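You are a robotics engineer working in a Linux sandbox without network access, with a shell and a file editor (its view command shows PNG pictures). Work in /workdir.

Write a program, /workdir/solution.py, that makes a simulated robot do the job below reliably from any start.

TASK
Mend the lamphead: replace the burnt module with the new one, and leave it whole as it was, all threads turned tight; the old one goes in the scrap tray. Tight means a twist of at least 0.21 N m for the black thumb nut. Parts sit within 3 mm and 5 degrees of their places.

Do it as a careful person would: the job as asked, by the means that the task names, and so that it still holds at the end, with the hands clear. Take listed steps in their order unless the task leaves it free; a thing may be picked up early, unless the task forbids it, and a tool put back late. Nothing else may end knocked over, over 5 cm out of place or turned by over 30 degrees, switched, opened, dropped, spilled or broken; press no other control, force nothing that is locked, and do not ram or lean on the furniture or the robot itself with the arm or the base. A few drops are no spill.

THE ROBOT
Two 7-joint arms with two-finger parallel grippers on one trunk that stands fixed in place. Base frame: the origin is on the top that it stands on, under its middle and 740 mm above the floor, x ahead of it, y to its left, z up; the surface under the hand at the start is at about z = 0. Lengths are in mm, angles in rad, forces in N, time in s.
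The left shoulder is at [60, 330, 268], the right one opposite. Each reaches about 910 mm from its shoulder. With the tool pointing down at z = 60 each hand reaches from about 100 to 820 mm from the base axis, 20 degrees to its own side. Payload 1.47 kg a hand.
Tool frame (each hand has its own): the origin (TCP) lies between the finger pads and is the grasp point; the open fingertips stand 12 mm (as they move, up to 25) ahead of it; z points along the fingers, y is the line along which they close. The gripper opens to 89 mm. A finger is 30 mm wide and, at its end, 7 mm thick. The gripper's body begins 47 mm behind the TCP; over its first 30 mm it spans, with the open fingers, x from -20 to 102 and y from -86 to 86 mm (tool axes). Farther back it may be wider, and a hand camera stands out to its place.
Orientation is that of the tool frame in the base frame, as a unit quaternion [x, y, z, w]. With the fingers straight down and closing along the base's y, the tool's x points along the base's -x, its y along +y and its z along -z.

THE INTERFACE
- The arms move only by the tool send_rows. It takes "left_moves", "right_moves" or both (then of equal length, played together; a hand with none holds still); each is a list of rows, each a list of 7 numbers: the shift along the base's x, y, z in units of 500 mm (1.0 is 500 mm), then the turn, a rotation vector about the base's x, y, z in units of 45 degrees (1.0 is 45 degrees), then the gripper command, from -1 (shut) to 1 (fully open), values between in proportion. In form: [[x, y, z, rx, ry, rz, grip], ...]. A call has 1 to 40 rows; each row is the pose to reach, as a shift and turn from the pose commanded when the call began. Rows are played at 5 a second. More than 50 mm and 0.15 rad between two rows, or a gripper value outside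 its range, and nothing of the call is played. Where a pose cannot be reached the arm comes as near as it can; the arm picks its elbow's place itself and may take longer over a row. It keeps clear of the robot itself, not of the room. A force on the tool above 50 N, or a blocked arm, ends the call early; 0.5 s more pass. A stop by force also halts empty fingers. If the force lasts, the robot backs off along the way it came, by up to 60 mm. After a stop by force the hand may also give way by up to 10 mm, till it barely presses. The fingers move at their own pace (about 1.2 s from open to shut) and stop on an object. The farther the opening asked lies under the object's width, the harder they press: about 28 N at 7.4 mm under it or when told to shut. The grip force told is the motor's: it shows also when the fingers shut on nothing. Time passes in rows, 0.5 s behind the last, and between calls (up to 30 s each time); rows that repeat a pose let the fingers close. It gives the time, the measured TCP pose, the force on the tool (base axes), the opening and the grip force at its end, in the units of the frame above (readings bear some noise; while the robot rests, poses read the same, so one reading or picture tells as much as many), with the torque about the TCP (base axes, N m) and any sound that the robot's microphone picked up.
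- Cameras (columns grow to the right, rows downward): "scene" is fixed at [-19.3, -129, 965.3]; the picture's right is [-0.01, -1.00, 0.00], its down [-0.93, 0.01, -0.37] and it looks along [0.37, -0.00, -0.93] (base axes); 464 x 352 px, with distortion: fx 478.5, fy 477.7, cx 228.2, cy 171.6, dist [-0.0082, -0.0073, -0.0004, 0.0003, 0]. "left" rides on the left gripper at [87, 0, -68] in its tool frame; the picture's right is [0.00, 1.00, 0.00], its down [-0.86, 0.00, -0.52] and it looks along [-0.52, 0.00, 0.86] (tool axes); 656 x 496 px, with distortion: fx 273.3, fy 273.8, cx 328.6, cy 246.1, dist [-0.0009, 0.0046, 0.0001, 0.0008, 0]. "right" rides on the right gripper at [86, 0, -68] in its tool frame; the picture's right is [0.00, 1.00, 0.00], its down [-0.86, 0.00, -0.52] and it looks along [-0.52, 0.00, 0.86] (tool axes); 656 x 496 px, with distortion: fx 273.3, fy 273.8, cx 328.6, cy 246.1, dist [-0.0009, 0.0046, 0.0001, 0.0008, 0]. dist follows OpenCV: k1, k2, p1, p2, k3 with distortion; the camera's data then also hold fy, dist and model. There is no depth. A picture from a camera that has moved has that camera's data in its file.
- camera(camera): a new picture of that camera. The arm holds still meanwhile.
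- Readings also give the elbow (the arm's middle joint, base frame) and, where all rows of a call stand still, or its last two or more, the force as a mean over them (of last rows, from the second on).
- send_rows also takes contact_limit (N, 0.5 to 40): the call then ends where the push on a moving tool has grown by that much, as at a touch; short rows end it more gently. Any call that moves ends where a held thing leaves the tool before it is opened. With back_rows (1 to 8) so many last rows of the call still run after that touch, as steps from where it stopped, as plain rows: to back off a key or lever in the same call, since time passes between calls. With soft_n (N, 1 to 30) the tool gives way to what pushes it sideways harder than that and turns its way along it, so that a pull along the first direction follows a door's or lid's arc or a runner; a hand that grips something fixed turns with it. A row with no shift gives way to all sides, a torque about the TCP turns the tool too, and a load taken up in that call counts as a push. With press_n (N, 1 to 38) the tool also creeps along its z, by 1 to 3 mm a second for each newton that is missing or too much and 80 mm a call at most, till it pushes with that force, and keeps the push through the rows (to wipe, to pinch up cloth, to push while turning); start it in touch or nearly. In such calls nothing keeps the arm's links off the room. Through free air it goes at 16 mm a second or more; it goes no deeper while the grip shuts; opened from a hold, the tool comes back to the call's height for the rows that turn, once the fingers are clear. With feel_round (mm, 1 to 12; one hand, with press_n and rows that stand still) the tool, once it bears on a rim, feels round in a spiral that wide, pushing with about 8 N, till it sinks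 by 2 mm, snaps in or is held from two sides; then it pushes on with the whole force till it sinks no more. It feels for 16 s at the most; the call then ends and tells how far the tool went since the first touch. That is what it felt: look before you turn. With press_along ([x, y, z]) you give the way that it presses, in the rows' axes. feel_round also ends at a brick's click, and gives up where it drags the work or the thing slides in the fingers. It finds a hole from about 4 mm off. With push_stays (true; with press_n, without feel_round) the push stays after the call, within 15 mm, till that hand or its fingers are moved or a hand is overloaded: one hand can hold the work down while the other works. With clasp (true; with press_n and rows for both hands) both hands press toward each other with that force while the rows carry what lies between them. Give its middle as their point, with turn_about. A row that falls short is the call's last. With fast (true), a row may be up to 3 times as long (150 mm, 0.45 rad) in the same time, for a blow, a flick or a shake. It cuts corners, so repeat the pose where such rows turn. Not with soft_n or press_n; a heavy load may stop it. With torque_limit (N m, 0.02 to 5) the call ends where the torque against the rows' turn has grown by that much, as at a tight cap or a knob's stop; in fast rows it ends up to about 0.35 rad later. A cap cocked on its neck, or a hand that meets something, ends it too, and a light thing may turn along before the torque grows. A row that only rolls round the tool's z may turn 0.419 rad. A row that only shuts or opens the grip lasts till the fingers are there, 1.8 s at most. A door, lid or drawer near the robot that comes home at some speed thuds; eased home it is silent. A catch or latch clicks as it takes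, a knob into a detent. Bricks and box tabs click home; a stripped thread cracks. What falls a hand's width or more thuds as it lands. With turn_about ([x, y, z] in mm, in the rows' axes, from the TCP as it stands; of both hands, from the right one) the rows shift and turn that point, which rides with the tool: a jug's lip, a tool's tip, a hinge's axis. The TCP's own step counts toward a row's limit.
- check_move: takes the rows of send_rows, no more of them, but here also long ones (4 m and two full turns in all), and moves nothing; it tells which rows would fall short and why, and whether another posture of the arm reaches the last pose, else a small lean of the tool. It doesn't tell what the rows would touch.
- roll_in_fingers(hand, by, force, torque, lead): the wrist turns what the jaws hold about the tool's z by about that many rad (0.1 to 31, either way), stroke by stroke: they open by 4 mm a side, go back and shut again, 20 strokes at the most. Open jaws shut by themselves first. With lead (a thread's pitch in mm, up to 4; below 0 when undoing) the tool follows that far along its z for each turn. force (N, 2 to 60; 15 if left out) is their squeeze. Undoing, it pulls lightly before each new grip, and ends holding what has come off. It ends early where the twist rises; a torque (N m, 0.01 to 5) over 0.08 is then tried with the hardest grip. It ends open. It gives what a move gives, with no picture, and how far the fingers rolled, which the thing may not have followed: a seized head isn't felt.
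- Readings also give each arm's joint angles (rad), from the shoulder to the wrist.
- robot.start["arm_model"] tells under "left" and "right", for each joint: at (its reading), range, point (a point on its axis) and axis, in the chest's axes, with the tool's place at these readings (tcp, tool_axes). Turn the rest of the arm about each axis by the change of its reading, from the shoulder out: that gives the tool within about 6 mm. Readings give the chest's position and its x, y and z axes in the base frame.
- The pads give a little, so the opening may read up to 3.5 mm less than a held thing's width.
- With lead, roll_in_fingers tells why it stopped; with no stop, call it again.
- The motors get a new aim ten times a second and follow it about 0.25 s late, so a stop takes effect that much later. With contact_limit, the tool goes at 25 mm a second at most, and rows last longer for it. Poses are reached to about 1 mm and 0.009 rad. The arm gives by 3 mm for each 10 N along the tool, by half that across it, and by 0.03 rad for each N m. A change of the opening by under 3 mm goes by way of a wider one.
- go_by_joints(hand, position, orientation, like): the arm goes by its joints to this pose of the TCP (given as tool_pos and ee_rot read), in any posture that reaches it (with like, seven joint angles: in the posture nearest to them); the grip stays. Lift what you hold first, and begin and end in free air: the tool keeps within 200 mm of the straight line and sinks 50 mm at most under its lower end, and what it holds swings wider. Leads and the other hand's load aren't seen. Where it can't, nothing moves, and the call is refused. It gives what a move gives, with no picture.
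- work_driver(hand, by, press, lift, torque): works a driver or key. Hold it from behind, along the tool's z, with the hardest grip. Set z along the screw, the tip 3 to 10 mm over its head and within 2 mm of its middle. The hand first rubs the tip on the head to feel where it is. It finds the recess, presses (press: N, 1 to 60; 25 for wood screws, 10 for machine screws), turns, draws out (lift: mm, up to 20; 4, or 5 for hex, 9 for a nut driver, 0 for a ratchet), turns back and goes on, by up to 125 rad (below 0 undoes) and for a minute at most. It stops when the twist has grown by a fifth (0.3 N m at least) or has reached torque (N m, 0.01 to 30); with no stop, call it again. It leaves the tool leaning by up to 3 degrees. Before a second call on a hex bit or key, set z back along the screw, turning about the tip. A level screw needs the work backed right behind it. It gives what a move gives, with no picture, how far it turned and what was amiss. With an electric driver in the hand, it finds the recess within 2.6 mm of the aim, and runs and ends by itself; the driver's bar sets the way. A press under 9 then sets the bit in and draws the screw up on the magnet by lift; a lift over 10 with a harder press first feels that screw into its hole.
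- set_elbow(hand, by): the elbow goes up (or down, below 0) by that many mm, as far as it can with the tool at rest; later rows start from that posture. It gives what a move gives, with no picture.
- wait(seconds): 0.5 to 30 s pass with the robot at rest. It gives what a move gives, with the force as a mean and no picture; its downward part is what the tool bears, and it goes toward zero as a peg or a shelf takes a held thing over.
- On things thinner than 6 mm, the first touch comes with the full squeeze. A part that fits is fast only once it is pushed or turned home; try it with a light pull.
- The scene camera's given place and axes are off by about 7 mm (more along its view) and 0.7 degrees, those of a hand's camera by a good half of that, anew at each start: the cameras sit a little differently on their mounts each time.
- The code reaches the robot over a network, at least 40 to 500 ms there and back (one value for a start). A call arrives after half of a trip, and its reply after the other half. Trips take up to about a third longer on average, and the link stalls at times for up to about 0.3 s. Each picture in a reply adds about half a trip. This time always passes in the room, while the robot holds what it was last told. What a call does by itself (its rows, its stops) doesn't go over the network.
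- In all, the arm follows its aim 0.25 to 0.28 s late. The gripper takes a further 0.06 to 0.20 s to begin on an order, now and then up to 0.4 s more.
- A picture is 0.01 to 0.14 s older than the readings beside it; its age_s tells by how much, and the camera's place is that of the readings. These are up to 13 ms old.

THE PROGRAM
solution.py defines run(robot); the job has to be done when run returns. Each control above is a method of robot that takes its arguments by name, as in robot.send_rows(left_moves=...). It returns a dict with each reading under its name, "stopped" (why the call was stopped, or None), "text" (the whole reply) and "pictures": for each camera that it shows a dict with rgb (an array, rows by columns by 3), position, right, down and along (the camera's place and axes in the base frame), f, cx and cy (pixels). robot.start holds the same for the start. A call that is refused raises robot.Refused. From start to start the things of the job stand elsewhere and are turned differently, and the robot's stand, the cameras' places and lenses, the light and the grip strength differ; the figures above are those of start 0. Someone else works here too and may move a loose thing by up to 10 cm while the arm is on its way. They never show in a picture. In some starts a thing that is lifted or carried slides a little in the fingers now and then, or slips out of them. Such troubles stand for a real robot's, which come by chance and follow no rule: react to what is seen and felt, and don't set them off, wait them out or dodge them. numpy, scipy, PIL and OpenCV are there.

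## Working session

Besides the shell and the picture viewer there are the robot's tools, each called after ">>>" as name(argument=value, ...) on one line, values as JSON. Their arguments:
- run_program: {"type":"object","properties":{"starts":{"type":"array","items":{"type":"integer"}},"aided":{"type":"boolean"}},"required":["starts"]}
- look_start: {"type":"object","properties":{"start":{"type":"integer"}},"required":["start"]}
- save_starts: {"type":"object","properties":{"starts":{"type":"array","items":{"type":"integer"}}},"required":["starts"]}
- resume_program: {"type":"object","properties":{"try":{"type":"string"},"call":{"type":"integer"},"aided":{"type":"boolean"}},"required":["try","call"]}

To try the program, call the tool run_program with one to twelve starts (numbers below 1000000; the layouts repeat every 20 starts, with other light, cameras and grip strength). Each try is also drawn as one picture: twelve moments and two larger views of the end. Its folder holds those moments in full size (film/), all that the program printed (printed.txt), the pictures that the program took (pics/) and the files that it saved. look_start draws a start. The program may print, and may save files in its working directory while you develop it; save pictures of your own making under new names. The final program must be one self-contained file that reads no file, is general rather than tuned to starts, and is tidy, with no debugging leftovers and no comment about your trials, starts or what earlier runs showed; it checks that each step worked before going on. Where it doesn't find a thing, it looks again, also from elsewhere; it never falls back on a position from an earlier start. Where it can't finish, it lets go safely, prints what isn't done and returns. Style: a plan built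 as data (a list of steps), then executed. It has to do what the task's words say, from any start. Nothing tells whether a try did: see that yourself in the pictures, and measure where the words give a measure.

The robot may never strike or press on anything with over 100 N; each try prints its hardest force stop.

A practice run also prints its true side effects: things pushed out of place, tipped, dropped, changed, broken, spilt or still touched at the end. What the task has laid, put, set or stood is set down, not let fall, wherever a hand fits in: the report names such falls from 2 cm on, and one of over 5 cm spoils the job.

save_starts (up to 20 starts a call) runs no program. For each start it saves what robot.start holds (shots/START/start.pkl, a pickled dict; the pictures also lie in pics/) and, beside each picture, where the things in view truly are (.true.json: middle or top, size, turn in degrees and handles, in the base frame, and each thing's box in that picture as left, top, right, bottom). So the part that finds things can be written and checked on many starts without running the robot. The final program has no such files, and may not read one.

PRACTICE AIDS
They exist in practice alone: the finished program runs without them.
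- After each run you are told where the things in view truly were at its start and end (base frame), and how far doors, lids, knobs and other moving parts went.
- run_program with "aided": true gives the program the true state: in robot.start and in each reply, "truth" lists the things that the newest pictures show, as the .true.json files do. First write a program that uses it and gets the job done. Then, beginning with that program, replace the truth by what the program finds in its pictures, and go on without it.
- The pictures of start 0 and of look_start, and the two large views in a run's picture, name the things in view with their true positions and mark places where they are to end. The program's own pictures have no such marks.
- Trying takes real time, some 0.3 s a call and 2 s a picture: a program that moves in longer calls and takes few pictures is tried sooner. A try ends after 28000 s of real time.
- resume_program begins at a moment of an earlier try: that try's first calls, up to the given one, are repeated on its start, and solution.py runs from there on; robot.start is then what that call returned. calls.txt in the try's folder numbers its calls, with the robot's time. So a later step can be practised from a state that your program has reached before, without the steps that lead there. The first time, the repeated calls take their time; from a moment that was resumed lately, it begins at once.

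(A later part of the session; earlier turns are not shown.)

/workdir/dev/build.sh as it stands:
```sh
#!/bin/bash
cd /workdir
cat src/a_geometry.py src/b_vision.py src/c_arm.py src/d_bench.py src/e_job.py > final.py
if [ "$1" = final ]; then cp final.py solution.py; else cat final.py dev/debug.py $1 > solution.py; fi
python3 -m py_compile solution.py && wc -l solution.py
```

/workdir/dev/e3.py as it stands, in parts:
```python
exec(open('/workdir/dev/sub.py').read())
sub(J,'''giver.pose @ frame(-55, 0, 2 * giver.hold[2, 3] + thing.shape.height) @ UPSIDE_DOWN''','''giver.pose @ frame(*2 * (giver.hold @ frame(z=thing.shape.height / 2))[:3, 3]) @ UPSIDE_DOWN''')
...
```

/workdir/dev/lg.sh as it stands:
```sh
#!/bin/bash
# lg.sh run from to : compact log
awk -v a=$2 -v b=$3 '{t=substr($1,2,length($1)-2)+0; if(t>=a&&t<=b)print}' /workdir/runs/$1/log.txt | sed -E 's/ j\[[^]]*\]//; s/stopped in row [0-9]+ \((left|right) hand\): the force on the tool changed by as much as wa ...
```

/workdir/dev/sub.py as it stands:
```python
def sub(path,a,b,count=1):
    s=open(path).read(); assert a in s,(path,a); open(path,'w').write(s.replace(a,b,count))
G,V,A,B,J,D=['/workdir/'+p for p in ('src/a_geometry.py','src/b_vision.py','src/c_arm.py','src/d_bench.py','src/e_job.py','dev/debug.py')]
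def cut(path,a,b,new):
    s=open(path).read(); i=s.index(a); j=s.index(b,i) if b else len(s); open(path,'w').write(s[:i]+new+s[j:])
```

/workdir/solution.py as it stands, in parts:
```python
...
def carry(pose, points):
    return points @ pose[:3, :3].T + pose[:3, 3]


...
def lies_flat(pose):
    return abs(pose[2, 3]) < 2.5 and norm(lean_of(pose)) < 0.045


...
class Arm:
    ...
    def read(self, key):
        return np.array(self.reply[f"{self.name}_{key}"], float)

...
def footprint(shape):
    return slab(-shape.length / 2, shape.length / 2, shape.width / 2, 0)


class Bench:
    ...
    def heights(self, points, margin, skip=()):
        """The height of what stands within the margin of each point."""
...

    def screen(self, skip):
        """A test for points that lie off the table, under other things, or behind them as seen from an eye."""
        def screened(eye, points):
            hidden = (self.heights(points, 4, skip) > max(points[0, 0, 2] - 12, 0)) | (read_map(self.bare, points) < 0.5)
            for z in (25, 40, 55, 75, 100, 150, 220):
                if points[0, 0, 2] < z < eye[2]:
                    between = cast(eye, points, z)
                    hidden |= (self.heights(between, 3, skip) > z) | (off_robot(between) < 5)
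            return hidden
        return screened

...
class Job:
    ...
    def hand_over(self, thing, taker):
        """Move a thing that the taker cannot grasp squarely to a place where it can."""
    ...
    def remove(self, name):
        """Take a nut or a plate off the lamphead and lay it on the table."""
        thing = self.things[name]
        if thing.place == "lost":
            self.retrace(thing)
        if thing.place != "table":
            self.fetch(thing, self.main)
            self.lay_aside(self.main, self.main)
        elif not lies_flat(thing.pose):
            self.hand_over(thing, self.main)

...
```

>>> run_program(starts=[8,4,9,3,13,5], aided=true)

```text
start 8: the program ran to its end; ended at 796 s after 247 calls; force stops 0; side effects: none; picture: runs/036_start8/film.png
truly, at the start (base frame, mm): module middle [200.0, -106.0, 51.0], turned -90.0 degrees; module middle [200.0, -150.0, 51.0], turned -90.0 degrees; module middle [296.0, -101.0, 6.0], turned 37.0 degrees; reflector block middle [200.0, -150.0, 64.0], turned -90.0 degrees; lens plate middle [200.0, -150.0, 77.0], turned -90.0 degrees; lamp hood middle [200.0, -150.0, 84.0], turned -90.0 degrees; black thumb nut middle [200.0, -70.0, 99.0], turned -90.0 degrees; black thumb nut middle [200.0, -230.0, 99.0], turned -90.0 degrees; burnt module middle [200.0, -194.0, 51.0], turned -90.0 degrees; scrap top [320.0, 120.0, 4.0], turned -90.0 degrees; lamphead leaflet middle [527.0, -86.0, 133.0], turned -89.0 degrees; scrap tray middle [320.0, 120.0, 15.0], turned -90.0 degrees
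truly, at the end (base frame, mm): module middle [200.0, -106.0, 51.0], turned -90.0 degrees; module middle [200.0, -150.0, 51.0], turned -90.0 degrees; module middle [296.0, -101.0, 6.0], turned 37.0 degrees; reflector block middle [277.0, -239.0, 6.0], turned -98.0 degrees; lens plate middle [480.0, -600.0, 7.0], turned -60.0 degrees; lamp hood middle [280.0, -520.0, 6.0], turned 119.0 degrees; black thumb nut middle [401.0, -449.0, 9.0], turned 25.0 degrees; black thumb nut middle [321.0, -311.0, 9.0], turned -105.0 degrees; burnt module middle [200.0, -194.0, 51.0], turned -90.0 degrees; scrap top [320.0, 120.0, 4.0], turned -90.0 degrees; strap clamp middle [279.0, 795.0, 5.0], turned 0.0 degrees
[601] DROP hood (200.7,-149.7,110.0 y-90.5 l-0.2,-0.3)
[605] take the hood off: the hood slipped out of the fingers
[714] DROP reflector (286.4,-241.1,62.7 y-93.5 l0.1,0.4)
[717] take the reflector off: the reflector slipped out of the fingers
[771] put the reflector back: neither hand can get at the reflector
Not done: put the reflector back; put the lens plate back; check that the lenses point up; put the hood back; look the lamphead over

start 4: the program ran to its end; ended at 1143 s after 369 calls; force stops 0; side effects: none; picture: runs/036_start4/film.png
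truly, at the start (base frame, mm): module middle [300.0, -156.0, 51.0], turned -90.0 degrees; module middle [300.0, -200.0, 51.0], turned -90.0 degrees; module middle [191.0, -178.0, 6.0], turned 131.0 degrees; reflector block middle [300.0, -200.0, 64.0], turned -90.0 degrees; lens plate middle [300.0, -200.0, 77.0], turned -90.0 degrees; lamp hood middle [300.0, -200.0, 84.0], turned -90.0 degrees; black thumb nut middle [300.0, -120.0, 99.0], turned -90.0 degrees; black thumb nut middle [300.0, -280.0, 99.0], turned -90.0 degrees; burnt module middle [300.0, -244.0, 51.0], turned -90.0 degrees; scrap top [420.0, 70.0, 4.0], turned -90.0 degrees; scrap tray middle [420.0, 70.0, 15.0], turned -90.0 degrees; lamphead leaflet middle [580.0, -278.0, 133.0], turned -105.0 degrees
truly, at the end (base frame, mm): module middle [300.0, -156.0, 51.0], turned -90.0 degrees; module middle [300.0, -200.0, 51.0], turned -90.0 degrees; module middle [191.0, -178.0, 6.0], turned 131.0 degrees; reflector block middle [301.0, -200.0, 64.0], turned -90.0 degrees; lens plate middle [300.0, -200.0, 77.0], turned -90.0 degrees; lamp hood middle [299.0, -200.0, 85.0], turned -90.0 degrees; black thumb nut middle [321.0, -560.0, 9.0], turned 15.0 degrees; black thumb nut middle [320.0, -399.0, 9.0], turned 75.0 degrees; burnt module middle [300.0, -244.0, 51.0], turned -90.0 degrees; scrap top [420.0, 70.0, 4.0], turned -90.0 degrees; lamphead leaflet middle [580.0, -278.0, 133.0], turned -105.0 degrees; scrap tray middle [420.0, 70.0, 15.0], turned -90.0 degrees; strap clamp middle [379.0, 745.0, 5.0], turned 0.0 degrees; brass thumb nut middle [280.0, 790.0, 9.0], turned -90.0 degrees; strap clamp middle [379.0, 800.0, 5.0], turned 0.0 degrees
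[708] DROP reflector (300.1,-199.8,90.6 y-89.6 l-0.1,-0.1)
[713] take the reflector off: the reflector slipped out of the fingers
[977] DROP hood (336.4,-243.2,129.3 y-90.0 l-0.2,-0.0)
[982] put the hood back: the hood slipped out of the fingers
Done: the lamphead is mended, both nuts are tight and the burnt module is in the scrap tray.

start 9: the program ran to its end; ended at 2014 s after 681 calls; force stops 0; side effects: none; picture: runs/036_start9/film.png
truly, at the start (base frame, mm): module middle [300.0, -156.0, 51.0], turned -90.0 degrees; module middle [300.0, -200.0, 51.0], turned -90.0 degrees; module middle [149.0, -214.0, 6.0], turned -124.0 degrees; reflector block middle [300.0, -200.0, 64.0], turned -90.0 degrees; lens plate middle [300.0, -200.0, 77.0], turned -90.0 degrees; lamp hood middle [300.0, -200.0, 84.0], turned -90.0 degrees; black thumb nut middle [300.0, -120.0, 99.0], turned -90.0 degrees; black thumb nut middle [300.0, -280.0, 99.0], turned -90.0 degrees; burnt module middle [300.0, -244.0, 51.0], turned -90.0 degrees; scrap top [420.0, 70.0, 4.0], turned -90.0 degrees; lamphead leaflet middle [556.0, -304.0, 133.0], turned -86.0 degrees; scrap tray middle [420.0, 70.0, 15.0], turned -90.0 degrees
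truly, at the end (base frame, mm): module middle [300.0, -156.0, 51.0], turned -90.0 degrees; module middle [300.0, -200.0, 51.0], turned -90.0 degrees; module middle [149.0, -214.0, 6.0], turned -124.0 degrees; reflector block middle [300.0, -200.0, 64.0], turned -90.0 degrees; lens plate middle [442.0, -252.0, 18.0], turned -86.0 degrees; lamp hood middle [425.0, -206.0, 6.0], turned -86.0 degrees; black thumb nut middle [361.0, -559.0, 9.0], turned 15.0 degrees; black thumb nut middle [361.0, -400.0, 9.0], turned 76.0 degrees; burnt module middle [300.0, -244.0, 51.0], turned -90.0 degrees; scrap top [420.0, 70.0, 4.0], turned -90.0 degrees; strap clamp middle [379.0, 745.0, 5.0], turned 0.0 degrees; brass thumb nut middle [280.0, 790.0, 9.0], turned -90.0 degrees; strap clamp middle [379.0, 800.0, 5.0], turned 0.0 degrees
[647] DROP hood (324.1,-224.0,122.1 y-89.8 l0.1,-0.1)
[651] take the hood off: the hood slipped out of the fingers
[708] DROP lens plate (350.2,-248.9,121.1 y-90.1 l-0.1,-0.1)
[712] take the lens plate off: the lens plate slipped out of the fingers
[972] take the lens plate off: the lens plate is nowhere to be seen
Not done: take the lens plate off; take the reflector off; put the reflector back; put the lens plate back; check that the lenses point up; put the hood back; look the lamphead over

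start 3: the program ran to its end; ended at 1275 s after 527 calls; force stops 0; side effects: none; picture: runs/036_start3/film.png
truly, at the start (base frame, mm): module middle [300.0, 94.0, 51.0], turned -90.0 degrees; module middle [300.0, 50.0, 51.0], turned -90.0 degrees; module middle [240.0, -145.0, 6.0], turned 31.0 degrees; reflector block middle [300.0, 50.0, 64.0], turned -90.0 degrees; lens plate middle [300.0, 50.0, 77.0], turned -90.0 degrees; lamp hood middle [300.0, 50.0, 84.0], turned -90.0 degrees; black thumb nut middle [300.0, 130.0, 99.0], turned -90.0 degrees; black thumb nut middle [300.0, -30.0, 99.0], turned -90.0 degrees; burnt module middle [300.0, 6.0, 51.0], turned -90.0 degrees; scrap top [403.0, 12.0, 4.0], turned 96.0 degrees; lamphead leaflet middle [579.0, 64.0, 133.0], turned -90.0 degrees; scrap tray middle [403.0, 12.0, 15.0], turned 96.0 degrees
truly, at the end (base frame, mm): module middle [300.0, 94.0, 51.0], turned -90.0 degrees; module middle [300.0, 50.0, 51.0], turned -90.0 degrees; module middle [240.0, -145.0, 6.0], turned 31.0 degrees; reflector block middle [301.0, 49.0, 64.0], turned -90.0 degrees; lens plate middle [300.0, 49.0, 77.0], turned -90.0 degrees; lamp hood middle [300.0, 51.0, 85.0], turned -90.0 degrees; black thumb nut middle [359.0, 421.0, 9.0], turned 135.0 degrees; black thumb nut middle [400.0, 521.0, 9.0], turned -45.0 degrees; burnt module middle [300.0, 6.0, 51.0], turned -90.0 degrees; scrap top [404.0, 10.0, 4.0], turned 95.0 degrees; scrap tray middle [404.0, 10.0, 15.0], turned 95.0 degrees; lamphead leaflet middle [579.0, 64.0, 133.0], turned -90.0 degrees
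[611] DROP hood (335.6,167.6,129.6 y-90.1 l0.0,0.0)
[614] take the hood off: the hood slipped out of the fingers
[753] put the reflector back: the second nut does not keep its place
[892] DROP lens plate (351.6,151.7,122.1 y-89.7 l0.1,0.3)
[895] put the lens plate back: the lens plate slipped out of the fingers
[1094] DROP hood (362.5,84.2,120.8 y-89.1 l-0.3,-0.0)
[1097] put the hood back: the hood slipped out of the fingers
Done: the lamphead is mended, both nuts are tight and the burnt module is in the scrap tray.

start 13: the program ran to its end; ended at 1446 s after 579 calls; force stops 0; side effects: none; picture: runs/036_start13/film.png
truly, at the start (base frame, mm): module middle [300.0, -106.0, 51.0], turned -90.0 degrees; module middle [300.0, -150.0, 51.0], turned -90.0 degrees; module middle [204.0, -163.0, 6.0], turned 119.0 degrees; reflector block middle [300.0, -150.0, 64.0], turned -90.0 degrees; lens plate middle [300.0, -150.0, 77.0], turned -90.0 degrees; lamp hood middle [300.0, -150.0, 84.0], turned -90.0 degrees; black thumb nut middle [300.0, -70.0, 99.0], turned -90.0 degrees; black thumb nut middle [300.0, -230.0, 99.0], turned -90.0 degrees; burnt module middle [300.0, -194.0, 51.0], turned -90.0 degrees; scrap top [420.0, 120.0, 4.0], turned -90.0 degrees; lamphead leaflet middle [627.0, -185.0, 133.0], turned -81.0 degrees; scrap tray middle [420.0, 120.0, 15.0], turned -90.0 degrees
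truly, at the end (base frame, mm): module middle [300.0, -106.0, 51.0], turned -90.0 degrees; module middle [300.0, -150.0, 51.0], turned -90.0 degrees; module middle [204.0, -163.0, 6.0], turned 119.0 degrees; reflector block middle [301.0, -149.0, 64.0], turned -90.0 degrees; lens plate middle [300.0, -150.0, 77.0], turned -90.0 degrees; lamp hood middle [301.0, -149.0, 85.0], turned -90.0 degrees; black thumb nut middle [449.0, -319.0, 9.0], turned -137.0 degrees; black thumb nut middle [313.0, -400.0, 9.0], turned 75.0 degrees; burnt module middle [300.0, -194.0, 51.0], turned -90.0 degrees; scrap top [420.0, 120.0, 4.0], turned -90.0 degrees; lamphead leaflet middle [628.0, -185.0, 133.0], turned -81.0 degrees; scrap tray middle [420.0, 120.0, 15.0], turned -90.0 degrees; strap clamp middle [379.0, 795.0, 5.0], turned 0.0 degrees; brass thumb nut middle [280.0, 840.0, 9.0], turned -90.0 degrees
[629] DROP hood (328.5,-181.9,121.2 y-90.5 l0.0,-0.2)
[633] take the hood off: the hood slipped out of the fingers
[682] DROP lens plate (300.1,-148.9,111.8 y-89.8 l0.1,-0.1)
[686] take the lens plate off: the lens plate slipped out of the fingers
[817] DROP reflector (370.4,-202.5,88.0 y-92.4 l-0.2,0.2)
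[821] put the reflector back: the reflector slipped out of the fingers
[1027] DROP lens plate (353.0,-188.7,121.4 y-91.1 l0.1,-0.1)
[1031] put the lens plate back: the lens plate slipped out of the fingers
[1283] DROP hood (394.5,-229.3,67.1 y-95.9 l-0.3,0.1)
[1287] put the hood back: the hood slipped out of the fingers
Done: the lamphead is mended, both nuts are tight and the burnt module is in the scrap tray.

start 5: the program ran to its end; ended at 1253 s after 489 calls; force stops 0; side effects: none; picture: runs/036_start5/film.png
truly, at the start (base frame, mm): module middle [200.0, -106.0, 51.0], turned -90.0 degrees; module middle [200.0, -150.0, 51.0], turned -90.0 degrees; module middle [260.0, -400.0, 6.0], turned 8.0 degrees; reflector block middle [200.0, -150.0, 64.0], turned -90.0 degrees; lens plate middle [200.0, -150.0, 77.0], turned -90.0 degrees; lamp hood middle [200.0, -150.0, 84.0], turned -90.0 degrees; black thumb nut middle [200.0, -70.0, 99.0], turned -90.0 degrees; black thumb nut middle [200.0, -230.0, 99.0], turned -90.0 degrees; burnt module middle [200.0, -194.0, 51.0], turned -90.0 degrees; scrap top [320.0, 120.0, 4.0], turned -90.0 degrees; lamphead leaflet middle [485.0, -228.0, 133.0], turned -85.0 degrees; scrap tray middle [320.0, 120.0, 15.0], turned -90.0 degrees
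truly, at the end (base frame, mm): module middle [200.0, -106.0, 51.0], turned -90.0 degrees; module middle [200.0, -150.0, 51.0], turned -90.0 degrees; module middle [260.0, -400.0, 6.0], turned 8.0 degrees; reflector block middle [200.0, -149.0, 64.0], turned -90.0 degrees; lens plate middle [200.0, -150.0, 77.0], turned -90.0 degrees; lamp hood middle [201.0, -151.0, 85.0], turned -90.0 degrees; black thumb nut middle [362.0, -522.0, 9.0], turned -6.0 degrees; black thumb nut middle [201.0, -521.0, 9.0], turned 165.0 degrees; burnt module middle [200.0, -194.0, 51.0], turned -90.0 degrees; scrap top [320.0, 120.0, 4.0], turned -90.0 degrees; lamphead leaflet middle [488.0, -228.0, 133.0], turned -85.0 degrees; scrap tray middle [320.0, 120.0, 15.0], turned -90.0 degrees; strap clamp middle [279.0, 795.0, 5.0], turned 0.0 degrees
[693] DROP lens plate (265.2,-240.6,96.8 y-94.3 l0.1,-0.1)
[697] take the lens plate off: the lens plate slipped out of the fingers
[912] DROP lens plate (261.7,-231.5,116.1 y-92.6 l0.3,0.0)
[1107] DROP hood (250.2,-216.0,131.3 y-91.5 l0.3,0.2)
[1111] put the hood back: the hood slipped out of the fingers
Done: the lamphead is mended, both nuts are tight and the burnt module is in the scrap tray.
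```

```bash
cd /workdir; grep -E "drag|slide" runs/036*/log.txt | cut -c1-200 | awk '!s[$1 $3 $4]++' | head -20; echo; dev/lg.sh 036_start8 717 772 220 | grep -v -E "search|fit_nut" | head -50
```

```text
runs/036_start13/log.txt:[871] slide right (382.0,-264.6,36.6 y177.0 l0.1,-0.1) -> None  @(383.6,-262.9,36.6 y177.3 l-0.2,0.2) op34.1 F[0.9, 3.0, 4.6] j[0.9, -0.1, -0.7, 2.8, -0.1, 0.4, 0.3]
runs/036_start13/log.txt:[898] drag . reflector right -> True 
runs/036_start13/log.txt:[1078] slide right (369.5,-293.4,38.9 y173.0 l0.1,-0.2) -> None  @(372.7,-292.9,33.7 y173.7 l-0.1,0.1) op34.9 F[-0.5, 3.2, 7.7] j[-0.4, -0.1, 0.6, 2.8, 0.1, 0.4, 0.1]
runs/036_start13/log.txt:[1104] drag . lens plate right -> True 
runs/036_start3/log.txt:[1148] slide left (370.1,231.6,65.8 y177.4 l-0.3,-0.0) -> None  @(371.5,230.4,37.3 y177.5 l-0.0,0.3) op34.3 F[-0.7, -1.6, 7.1] j[0.5, -0.1, -0.2, 2.8, -0.0, 0.4, 0.3]
runs/036_start3/log.txt:[1169] drag . hood left -> True 
runs/036_start5/log.txt:[1163] slide right (313.1,-246.2,35.4 y-3.6 l-0.0,0.2) -> None  @(316.0,-245.0,35.4 y-3.6 l0.1,-0.1) op34.8 F[1.4, 1.9, 6.0] j[0.8, -0.3, -0.6, 2.9, -0.3, 0.4, -2.5]
runs/036_start5/log.txt:[1191] drag . hood right -> True 
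runs/036_start8/log.txt:[771] drag . reflector right -> False 
runs/036_start8/log.txt:[776] drag . reflector right -> False 
runs/036_start8/log.txt:[780] drag . reflector right -> False 
runs/036_start8/log.txt:[783] drag . reflector right -> False 
runs/036_start8/log.txt:[786] drag . reflector right -> False 
runs/036_start8/log.txt:[789] drag . reflector right -> False 

[717] set_fingers 0 -> None  @(286.8,-242.5,77.4 y-94.0 l-0.3,0.2) op0.2 F[0.1, -0.6, 0.7]
[717] !!!!! take the reflector off the reflector slipped out of the fingers
[717]    slip at (286.8,-242.5,77.4 y-94.0 l-0.3,0.2) 0.2 None []
[717]    lost reflector (286.8,-241.5,63.4 y-94.0 l-0,0.5)
[717] ===== free the hands
[719] set_fingers 46 -> None  @(286.8,-242.5,77.3 y-94.0 l-0.3,0.2) op46.3 F[-0.1, 0, 0.3]
[721] move (286.8,-242.5,102.3 y-94.0 l-0.3,0.2) -> None  @(287.2,-242.3,101.2 y-94.0 l-0.3,0.2) op46.3 F[-0.4, 0.1, -0.9]
[721] ===== take the reflector off
[723] move (306.6,-256.4,170.0 y-101.4) -> None  @(307.6,-256.5,168.8 y-101.2 l0,-0.3) op88.3 F[-0.2, 0.5, -0.3]
[723] look 26 (307.6,-256.5,168.8 y-101.2 l0,-0.3) reflector block[277, -239, 6]y-98.0t0 nut[362, -315, 9]y-166.0t0
[728] move (321.8,-248,150.0 y-60.0) -> None  @(320.7,-248.3,151.0 y-60.1 l0.1,-0.1) op88.3 F[0.2, 0.1, 0.5]
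[728] look 27 (320.7,-248.3,151.0 y-60.1 l0.1,-0.1) reflector block[277, -239, 6]y-98.0t0 nut[362, -315, 9]y-166.0t0
[734] move (286.2,-235.9,150.0 y-157.4) -> None  @(285,-236.1,148.7 y-157.5 l0.2,-0.0) op88.3 F[0.1, 0.1, 0.5]
[734] look 28 (285,-236.1,148.7 y-157.5 l0.2,-0.0) reflector block[277, -239, 6]y-98.0t0 nut[362, -315, 9]y-166.0t0
[741] move (302.8,-202.2,150.0 y105.2) -> None  @(304.5,-201.6,150.9 y105.3 l-0,0.3) op88.3 F[-0.1, -0.2, -0.5]
[741] look 29 (304.5,-201.6,150.9 y105.3 l-0,0.3) module[296, -101, 6]y37.0t0 reflector block[277, -239, 6]y-98.0t0 nut[362, -315, 9]y-166.0t0
[741] refine [view27 view28 view29] metal (277.6,-238.7,0.0 y-97.7) . 20 -> [(276.9,-239.5,-0.9 y-98.3 l-0.1,-0.1) 1.00] 
[741] refine [view27 view28 view29] metal (276.9,-239.5,-0.9 y-98.3 l-0.1,-0.1) . 10 -> [(276.9,-239.5,-0.9 y-98.3 l-0.1,-0.1) 1.00] 
[741] refine [view27 view28 view29] metal (276.9,-239.5,0.0 y-98.3) . 10 False -> [(277,-239.4,-0.0 y-98.2) 1.00] 
[741] measure . reflector [view27 view28 view29] (276.2,-240.1,0.0 y-98.0) -> True (277,-239.4,0.0 y-98.2)metal tilt0.0
[741] ===== put the reflector back
[747] move (335.3,-375.9,180.0 y170.5) -> None  @(334.2,-377.2,179.6 y170.4 l-0.2,-0.0) op88.3 F[-0.5, -0.2, 0.1]
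[747] look 30 (334.2,-377.2,179.6 y170.4 l-0.2,-0.0) nut[401, -449, 9]y25.0t0 nut[362, -315, 9]y-166.0t0
[747] refine [view30] dark (401.7,-448.3,0.0 y-179.8) . 10 False -> [(400.8,-449.3,-0.0 y-179.8) 0.94] 
[747] sight . first nut view30 110 -> True (400.8,-449.3,0.0 y-179.8)dark tilt0.0
[747] refine [view30] dark (362.9,-314.3,0.0 y179.9) . 10 False -> [(362.4,-314.4,-0.0 y179.9) 1.00] 
[747] sight . second nut view30 110 -> True (362.4,-314.4,0.0 y179.9)dark tilt0.0
[752] move (362.4,-314.4,69.5 y119.9) -> None  @(361.8,-312.3,70.9 y120.2) op51.6 F[-0.1, 0.2, 1]
[752] look 31 (361.8,-312.3,70.9 y120.2) reflector block[277, -239, 6]y-98.0t0 nut[362, -315, 9]y-166.0t0
[752] refine [view31] dark (361.1,-313.6,0.0 y179.9) . 10 False -> [(362,-314.9,-0.0 y179.9) 1.00] 
[752] sight . second nut view31 110 -> True (362,-314.9,0.0 y179.9)dark tilt0.0
[753] move (362,-314.9,49.5 y119.9) -> None  @(361.7,-315.1,49.0 y119.7) op51.6 F[0, -0.4, 0.1]
[755] move (362,-314.9,27.5 y119.9) -> None  @(362.8,-314.8,27.8 y119.7) op51.6 F[-0.9, -1, 0.4]
[757] set_fingers 0 -> None  @(362.9,-315.1,27.5 y120.2) op29.0 F[0, 0.1, -0.2]
[757] look 32 (362.9,-315.1,27.5 y120.2) reflector block[277, -239, 6]y-98.0t0 nut[362, -314, 9]y-165.0t1
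[757] refine [view32] dark (362.6,-314.5,0.0 y120.2) . -> [(362.2,-313.8,-0.0 y120.2) 1.00] 
[757] check_hold . -> True  hold(1.5,0,-27.5 y59.7)
[759] move (362.9,-315.1,39.5 y120.2) -> None  @(364,-315,38.5 y120.2) op29.0 F[1, 0.4, 0.3]
[763] move (321.5,-310.7,63.5 y-179.7) -> None  @(321.2,-311.7,64.9 y180.0 l0.2,0.2) op29.0 F[0, 0.2, -0.6]
[766] move (321.5,-310.7,34.5 y-179.7) -> None  @(320.2,-310,34.3 y-179.8 l-0.1,0.0) op29.0 F[0, 0.5, 0]
[768] move (321.5,-310.7,23.6 y-179.7) -> TOUCH  @(321.9,-310.9,27.3 y-179.8 l-0.1,0.0) op29.0 F[0.5, -0.4, 1.2]
[770] set_fingers 44 -> None  @(322.8,-310.8,27.5 y-179.8 l-0.1,0.0) op43.9 F[0.3, -0.8, -0.4]
[771] move (322.8,-310.8,79.5 y-179.8 l-0.1,0.0) -> None  @(321.9,-310.8,79.1 y-179.8 l-0.1,0.0) op43.9 F[0.2, 0.5, 0.4]
[771] look 33 (321.9,-310.8,79.1 y-179.8 l-0.1,0.0) reflector block[277, -239, 6]y-98.0t0 nut[321, -311, 9]y-105.0t0
[771] refine [view33] dark (321.2,-310.1,0.0 y-120.0) . 10 False -> [(321.8,-310.7,-0.0 y-120.0) 1.00] 
[771] sight . second nut view33 60 -> True (321.8,-310.7,0.0 y-120.0)dark tilt0.0
[771] check_rest . -> True 
[771] drag . reflector -> False 
[771] drag . reflector -> False 
[771] !!!!! put the reflector back neither hand can get at the reflector
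```

```bash
cd /workdir; dev/lg.sh 036_start9 651 860 220 | grep -E "look|measure|search \[view[0-9]+ |refine|=====|!!!" | head -70; echo; dev/lg.sh 036_start3 700 800 200 | grep -E "look|measure|sight|=====|!!!" | head -40
```

```text
[651] !!!!! take the hood off the hood slipped out of the fingers
[651] ===== free the hands
[657] ===== take the hood off
[660] look 22 (318.3,-248.3,170.5 y-100.6 l0.1,0.1) lamp hood[425, -206, 6]y-86.0t180
[666] look 23 (432.8,-222.8,150.4 y-63.0 l-0.2,-0.3) lamp hood[425, -206, 6]y-86.0t180
[674] look 24 (395.5,-210.9,149.4 y-160.4 l0.2,-0.0) lamp hood[425, -206, 6]y-86.0t180
[682] look 25 (414.4,-177.6,149.6 y102.3 l0,0.3) lamp hood[425, -206, 6]y-86.0t180
[682] search [view23 view24 view25] purple (419.9,-201.8,0.0 y-85.7) 60 . -> [(423.9,-205.8,0.0 y-85.7) 0.65] 
[682] search [view23 view24 view25] purple (419.9,-201.8,15.0 y-85.7) 60 . -> [(425.9,-205.8,15.0 y-85.7) 0.59] 
[682] search [view23 view24 view25] purple (419.9,-201.8,35.0 y-85.7) 60 . -> [(425.9,-205.8,35.0 y-85.7) 0.32] 
[682] search [view23 view24 view25] purple (419.9,-201.8,65.0 y-85.7) 60 . -> [(365.9,-261.8,65.0 y0.3) 0.17] 
[682] search [view23 view24 view25] purple (419.9,-201.8,95.0 y-85.7) 60 . -> [(437.9,-345.8,95.0 y0.3) 0.12] 
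[682] refine [view23 view24 view25] purple (423.9,-205.8,0.0 y-85.7) . 20 -> [(425,-206.4,0.5 y-86.1 l-1.9,-0.2) 0.91] 
[682] refine [view23 view24 view25] purple (425,-206.4,0.5 y-86.1 l-1.9,-0.2) . 10 -> [(425,-206.4,0.5 y-86.1 l-1.9,-0.2) 0.91] 
[682] refine [view23 view24 view25] purple (425,-206.4,0.0 y-86.1) . 10 False -> [(425.1,-206.5,0.0 y-86.1) 0.89] 
[682] measure . hood [view23 view24 view25] (419.9,-201.8,15.0 y-85.7) -> True (425.1,-206.5,0.0 y-86.1)purple tilt0.0
[682] ===== take the lens plate off
[712] !!!!! take the lens plate off the lens plate slipped out of the fingers
[712] ===== free the hands
[718] ===== take the lens plate off
[721] look 26 (342.8,-273,169.5 y-107.0 l0.2,0.0) lens plate[442, -252, 18]y-86.0t171 lamp hood[425, -206, 6]y-86.0t180 nut[361, -400, 9]y76.0t0
[727] look 27 (433.3,-273.5,166.0 y-70.3 l-0.1,0.2) lens plate[442, -252, 18]y-86.0t171 lamp hood[425, -206, 6]y-86.0t180 lamphead leaflet[559, -304, 133]y-87.0t0
[735] look 28 (400.5,-255.9,164.5 y-167.6 l0,0.1) lens plate[442, -252, 18]y-86.0t171 lamp hood[425, -206, 6]y-86.0t180
[743] look 29 (422.2,-225,165.2 y94.9 l0.2,-0.0) lens plate[442, -252, 18]y-86.0t171 lamp hood[425, -206, 6]y-86.0t180
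[743] search [view27 view28 view29] glass (424.8,-250.1,0.0 y-77.6) 60 . -> [(423.5,-265.4,0.0 y-82.2) 0.23] 
[743] search [view27 view28 view29] glass (424.8,-250.1,15.0 y-77.6) 60 . -> [(331.5,-175.4,15.0 y-90.7) 0.23] 
[743] search [view27 view28 view29] glass (424.8,-250.1,35.0 y-77.6) 60 . -> [(427.5,-221.4,35.0 y-86.5) 0.71] 
[743] search [view27 view28 view29] glass (424.8,-250.1,65.0 y-77.6) 60 . -> [(445.5,-237.4,65.0 y-86.5) 0.59] 
[743] search [view27 view28 view29] glass (424.8,-250.1,95.0 y-77.6) 60 . -> [(461.5,-241.4,95.0 y-86.5) 0.54] 
[743] refine [view27 view28 view29] glass (427.5,-221.4,35.0 y-86.5) . 20 -> [(422.7,-211.2,10.0 y-86.2 l18.5,0.7) 0.86] 
[743] refine [view27 view28 view29] glass (422.7,-211.2,10.0 y-86.2 l18.5,0.7) . 10 -> [(422.6,-211.4,10.6 y-86.2 l20,0.6) 0.88] 
[743] measure . lens plate [view27 view28 view29] (424.8,-250.1,35.0 y-77.6) -> False (350.2,-248.7,121.0 y-90.1 l-0.1,0.1)glass tilt0.0
[750] look 30 (340.9,-224.9,221.1 y109.6 l-0.1,-0.1) lens plate[442, -252, 18]y-86.0t171 lamp hood[425, -206, 6]y-86.0t180
[765] look 31 (342.1,-252.6,223.9 y-62.0 l-0.1,-0.2) lens plate[442, -252, 18]y-86.0t171 lamp hood[425, -206, 6]y-86.0t180
[773] look 32 (304.4,-238.7,225.6 y-159.6 l0,0.1) lens plate[442, -252, 18]y-86.0t171 lamp hood[425, -206, 6]y-86.0t180
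[781] look 33 (323.6,-205.2,224.4 y102.8 l0.3,0.2) lens plate[442, -252, 18]y-86.0t171 lamp hood[425, -206, 6]y-86.0t180
[781] search [view31 view32 view33] glass (328.8,-230.1,0.0 y-90.4) 60 . -> [(441.5,-317.4,0.0 y-60.8) 0.24] 
[781] search [view31 view32 view33] glass (328.8,-230.1,15.0 y-90.4) 60 . -> [(441.5,-319.4,15.0 y-56.6) 0.24] 
[781] search [view31 view32 view33] glass (328.8,-230.1,35.0 y-90.4) 60 . -> [(429.5,-251.4,35.0 y-86.5) 0.45] 
[781] search [view31 view32 view33] glass (328.8,-230.1,65.0 y-90.4) 60 . -> [(451.5,-305.4,65.0 y-86.5) 0.47] 
[781] search [view31 view32 view33] glass (328.8,-230.1,95.0 y-90.4) 60 . -> [(467.5,-307.4,95.0 y-90.7) 0.59] 
[781] refine [view31 view32 view33] glass (467.5,-307.4,95.0 y-90.7) . 20 -> [(465.8,-307.5,94.4 y-86.6 l0.1,-0.6) 1.00] 
[781] refine [view31 view32 view33] glass (465.8,-307.5,94.4 y-86.6 l0.1,-0.6) . 10 -> [(465.8,-307.5,94.4 y-86.6 l0.1,-0.6) 1.00] 
[781] measure . lens plate [view31 view32 view33] (328.8,-230.1,95.0 y-90.4) -> False (350.2,-248.7,121.0 y-90.1 l-0.1,0.1)glass tilt0.0
[791] look 34 (326.3,-255.9,260.2 y-164.4 l-0.1,0.0) lens plate[442, -252, 18]y-86.0t171 lamp hood[425, -206, 6]y-86.0t180
[800] look 35 (436.1,-235.3,164.9 y-64.6 l-0.3,-0.3) lens plate[442, -252, 18]y-86.0t171 lamp hood[425, -206, 6]y-86.0t180
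[808] look 36 (400.8,-219.8,164.5 y-161.9 l0.1,0.1) lens plate[442, -252, 18]y-86.0t171 lamp hood[425, -206, 6]y-86.0t180
[816] look 37 (420.4,-186.4,165.6 y100.6 l0.2,-0.0) lens plate[442, -252, 18]y-86.0t171 lamp hood[425, -206, 6]y-86.0t180
[816] search [view35 view36 view37] glass (424.8,-212.1,0.0 y-86.1) 60 . -> [(503.5,-345.4,0.0 y-9.6) 0.25] 
[816] search [view35 view36 view37] glass (424.8,-212.1,15.0 y-86.1) 60 . -> [(507.5,-345.4,15.0 y-13.9) 0.23] 
[816] search [view35 view36 view37] glass (424.8,-212.1,35.0 y-86.1) 60 . -> [(427.5,-211.4,35.0 y-86.5) 0.69] 
[816] search [view35 view36 view37] glass (424.8,-212.1,65.0 y-86.1) 60 . -> [(355.5,-199.4,65.0 y-90.7) 0.57] 
[816] search [view35 view36 view37] glass (424.8,-212.1,95.0 y-86.1) 60 . -> [(459.5,-209.4,95.0 y-86.5) 0.50] 
[816] refine [view35 view36 view37] glass (427.5,-211.4,35.0 y-86.5) . 20 -> [(420.7,-202,3.5 y-86.1 l1.7,0.5) 1.00] 
[816] refine [view35 view36 view37] glass (420.7,-202,3.5 y-86.1 l1.7,0.5) . 10 -> [(420.7,-202,3.4 y-86.1 l1.6,0.5) 1.00] 
[816] measure . lens plate [view35 view36 view37] (424.8,-212.1,35.0 y-86.1) -> False (350.2,-248.7,121.0 y-90.1 l-0.1,0.1)glass tilt0.0
[834] look 38 (359.2,-271.5,260.0 y-67.0 l0,-0.3) lens plate[442, -252, 18]y-86.0t171 lamp hood[425, -206, 6]y-86.0t180 nut[361, -400, 9]y76.0t0
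[843] look 39 (466.6,-421.3,195.0 y-91.9 l-0,0.5) lens plate[442, -252, 18]y-86.0t171 lamp hood[425, -206, 6]y-86.0t180 nut[361, -400, 9]y76.0t0
[851] look 40 (438.2,-392.2,194.9 y170.9 l0,-0.2) lens plate[442, -252, 18]y-86.0t171 lamp hood[425, -206, 6]y-86.0t180 nut[361, -400, 9]y76.0t0
[859] look 41 (471.6,-372.2,206.3 y73.4 l0.1,-0.2) lens plate[442, -252, 18]y-86.0t171 lamp hood[425, -206, 6]y-86.0t180 nut[361, -400, 9]y76.0t0 lamphead leaflet[559, -304, 133]y-87.0t0
[859] search [view39 view40 view41] glass (464.8,-396.1,0.0 y-86.1) 60 . -> [(437.5,-315.4,0.0 y-65.1) 0.20] 
[859] search [view39 view40 view41] glass (464.8,-396.1,15.0 y-86.1) 60 . -> [(439.5,-315.4,15.0 y-65.1) 0.21] 
[859] search [view39 view40 view41] glass (464.8,-396.1,35.0 y-86.1) 60 . -> [(431.5,-267.4,35.0 y-82.2) 0.50] 
[859] search [view39 view40 view41] glass (464.8,-396.1,65.0 y-86.1) 60 . -> [(453.5,-319.4,65.0 y-86.5) 0.51] 
[859] search [view39 view40 view41] glass (464.8,-396.1,95.0 y-86.1) 60 . -> [(467.5,-319.4,95.0 y-86.5) 0.56] 
[859] refine [view39 view40 view41] glass (431.5,-267.4,35.0 y-82.2) . 20 -> [(434.7,-254.4,30.4 y-82.1 l3.2,13.3) 0.52] 
[859] refine [view39 view40 view41] glass (434.7,-254.4,30.4 y-82.1 l3.2,13.3) . 10 -> [(437.2,-254.3,30.5 y-84.1 l2.3,13.5) 0.66] 
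[859] measure . lens plate [view39 view40 view41] (464.8,-396.1,65.0 y-86.1) -> False (350.2,-248.7,121.0 y-90.1 l-0.1,0.1)glass tilt0.0

[708] look 28 (281.1,521,60.6 y-120.0 l-0.3,-0.3) reflector block[280, 520, 52]y60.0t0 lamp hood[392, 204, 6]y-45.0t180 nut[359, 421, 9]y135.0t0 nut[391, 274, 12]y-52.0t42
[716] look 29 (279.8,519.6,76.9 y-120.0 l-0.1,-0.1) reflector block[279, 520, 6]y59.0t0 lamp hood[392, 204, 6]y-45.0t180 nut[359, 421, 9]y135.0t0 nut[391, 274, 12]y-52.0t42
[716] sight . reflector view29 60 -> True (279.1,520.3,0.0 y59.5)metal tilt0.0
[716] ===== put the reflector back
[720] look 30 (334,339.2,178.6 y-177.9 l-0,-0.2) lamp hood[392, 204, 6]y-45.0t180 nut[359, 421, 9]y135.0t0 nut[391, 274, 12]y-52.0t42
[720] sight . first nut view30 110 -> True (359.5,420.5,0.0 y179.9)dark tilt0.0
[720] sight . second nut view30 110 -> True (395.5,277.5,0.0 y150.2)dark tilt0.0
[729] look 31 (399.7,284.9,70.0 y60.1 l-0.1,0.3) lamp hood[392, 204, 6]y-45.0t180 nut[391, 274, 12]y-52.0t42
[729] sight . second nut view31 110 -> False (395.5,277.5,0.0 y150.2)dark tilt0.0
[739] look 32 (379.1,258.2,169.7 y-131.7 l0.2,0.2) lamp hood[392, 204, 6]y-45.0t180 nut[391, 274, 12]y-52.0t42
[742] look 33 (391.5,249.4,150.0 y-92.3 l-0.1,-0.1) lamp hood[392, 204, 6]y-45.0t180 nut[391, 274, 12]y-52.0t42
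[748] look 34 (368.4,278.6,149.9 y170.9 l-0.1,-0.4) lamp hood[392, 204, 6]y-45.0t180 nut[391, 274, 12]y-52.0t42
[753] look 35 (400,298.1,150.4 y73.0 l0.2,0.0) lamp hood[392, 204, 6]y-45.0t180 nut[359, 421, 9]y135.0t0 nut[391, 274, 12]y-52.0t42
[753] measure . second nut [view33 view34 view35] (392.3,274.3,0.0 y150.2) -> True (392.1,274.6,0.0 y57.7)dark tilt0.7
[753] !!!!! put the reflector back the second nut does not keep its place
[753] ===== free the hands
[753] ===== put the reflector back
[758] look 36 (333.6,338.5,179.4 y-178.3 l0.1,0.2) lamp hood[392, 204, 6]y-45.0t180 nut[359, 421, 9]y135.0t0 nut[391, 274, 12]y-52.0t42
[758] sight . first nut view36 110 -> True (359.3,420.6,0.0 y179.9)dark tilt0.0
[758] sight . second nut view36 110 -> True (393.8,274.2,0.0 y80.1)dark tilt0.7
[784] look 37 (401.1,519,83.4 y89.8 l0.1,-13.6) reflector block[279, 520, 6]y59.0t0 lens plate[500, 440, 7]y-90.0t0 lamp hood[392, 204, 6]y-45.0t180 nut[359, 421, 9]y135.0t0 nut[396, 521, 9]y-43.0t0
[784] sight . second nut view37 60 -> True (396.1,521,0.0 y89.9)dark tilt0.0
[793] look 38 (393.8,519.7,69.9 y-150.0 l0.1,-0.3) reflector block[279, 520, 6]y59.0t0 lamp hood[392, 204, 6]y-45.0t180 nut[359, 421, 9]y135.0t0 nut[396, 521, 9]y-43.0t0
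[793] sight . second nut view38 110 -> True (396.1,521.5,0.0 y89.9)dark tilt0.0
[798] look 39 (395.4,521.1,27.7 y-150.1 l-0.1,0.0) reflector block[279, 520, 6]y59.0t0 lamp hood[392, 204, 6]y-45.0t180 nut[359, 421, 9]y135.0t0 nut[396, 522, 9]y-43.0t0
```

```bash
cd /workdir; cat > dev/e4.py <<'E'
exec(open('/workdir/dev/sub.py').read())
sub(J,'''        elif not lies_flat(thing.pose):
            self.hand_over(thing, self.main)''','''        elif not lies_flat(thing.pose) or thing.shape.is_plate and self.bench.is_cramped(thing):
            self.hand_over(thing, self.main)''')
sub(B,'''    def screen(self, skip):''','''    def is_cramped(self, thing):
        return self.heights(carry(thing.pose, footprint(thing.shape)), 20, [thing]).any()

    def screen(self, skip):''')
E
python3 dev/e4.py; dev/build.sh final; awk 'length>130{print FILENAME":"FNR": "length}' src/*.py; cat > dev/lint.py <<'E'
import ast,re,collections
s=open('/workdir/solution.py').read(); t=ast.parse(s)
names=collections.Counter(re.findall(r'[A-Za-z_]\w*',s))
for n in ast.walk(t):
    if isinstance(n,(ast.FunctionDef,ast.ClassDef)) and names[n.name]<2 and not n.name.startswith('__'): print('unused def',n.name)
    if isinstance(n,ast.alias) and names[(n.asname or n.name)]<2: print('unused import',n.name)
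    if isinstance(n,ast.FunctionDef):
        st={x.id for x in ast.walk(n) if isinstance(x,ast.Name) and isinstance(x.ctx,ast.Store)}|{a.arg for a in n.args.args}
        ld={x.id for x in ast.walk(n) if isinstance(x,ast.Name) and isinstance(x.ctx,ast.Load)}
        u=st-ld-{'_','self'}
        if u: print(n.name,u)
for n in t.body:
    if isinstance(n,ast.Assign) and names[n.targets[0].id]<2: print('unused const',n.targets[0].id)
E
python3 dev/lint.py; grep -n -i -E "truth|pickle|open\(|start [0-9]|trial" solution.py
```

```text
1718 solution.py
src/d_bench.py:143: 138
src/d_bench.py:146: 131
src/d_bench.py:210: 131
src/e_job.py:443: 135
src/e_job.py:493: 138
unused def run
735:def in_the_open(hand):
857:                          if all(in_the_open(shift @ hand) and self.is_clear(shift @ hand, opening, [thing]) for shift in way[1:])]
```

```bash
cd /workdir; awk 'length>120{print FILENAME":"FNR": "$0}' src/*.py
```

```text
src/b_vision.py:230:     fitted, support = refine(views, shape, pose, (8, 8, doubt, 1e-5, 1e-5, 0.2 if shape.symmetry else 1e-5), reach, calibrate)
src/b_vision.py:249:     """The pose at which a nut that lies like this has the outline and the bore that the views show, and the share that fits."""
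src/c_arm.py:122:         self.reply = self.robot.go_by_joints(hand=self.name, position=goal[:3, 3].tolist(), orientation=turn.as_quat().tolist(),
src/d_bench.py:91:             hidden = (self.heights(points, 4, skip) > max(points[0, 0, 2] - 12, 0)) | (read_map(self.bare, points) < 0.5)
src/d_bench.py:116:         """Leaned grasps that can tip a toppled thing toward upright, with the shape and pose that it then counts as having."""
src/d_bench.py:130:         """Poses of the hand on top of a hemmed-in thing, and where to drag it so that it can be grasped: the best first."""
src/d_bench.py:143:             grasps = [way[-1] @ lying @ frame(along, 0, shape.grip, turn) for along in (0, 35 * shape.is_plate) for turn in shape.turns()]
src/d_bench.py:146:                           if all(in_the_open(shift @ hand) and self.is_clear(shift @ hand, opening, [thing]) for shift in way[1:])]
src/d_bench.py:178:             return effort, [raised(pose, z) for pose, z in zip(poses, zs)] + [raised(poses[-1], max(needs[-1], line[-1]))]
src/d_bench.py:185:         """Free places for a thing, with the hand turned so far from it, and what speaks against each: the best first."""
src/d_bench.py:210:             total = cost - 5 * np.minimum(around, 60) + 15 * winding + 30 * abs(wrap(yaw - yaw_of(home), shape.symmetry or 2 * PI))
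src/e_job.py:81:             return np.any([screen(eye, points)] + [norm(points[..., :2] - pose[:2, 3], axis=-1) < 25 for pose in rejected], 0)
src/e_job.py:114:                                for shape in thing.guises if shape is FACE_DOWN or not shape.tilt), key=lambda match: match[1])
src/e_job.py:127:         """Feel with the fingertips how high over its seat a plate lies on the lamphead; far below 0 if it is not there."""
src/e_job.py:153:         """Measure how the load sits in the hand: while it rests, how far along; when lifted, how far it has slid down."""
src/e_job.py:223:         """Press the fingertips on a thing that lies too close to something and drag it clear; False if this hand cannot."""
src/e_job.py:251:         """Pass a plate that is held off its middle to the other hand, which takes it from below and so turns it over."""
src/e_job.py:435:             pose, score = search(views, thing.shape, frame(350, 0, z, -PI / 2), 620, bench.screen([thing]) if not z else None)
src/e_job.py:443:         self.main, self.helper = sorted(self.arms, key=lambda arm: apart(arm.shoulder, bench.lamp) + 0.1 * apart(arm.shoulder, module))
src/e_job.py:493:         self.reach(arm, arm.handy([lamp @ frame(z=150, yaw=yaw) @ frame(x=45) for yaw in np.arange(4) * PI / 2]), "a view of the modules")
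src/e_job.py:601:         """Feel for the lenses on top of their plate. If a fall has left it upside down, turn it over and put it back."""
```

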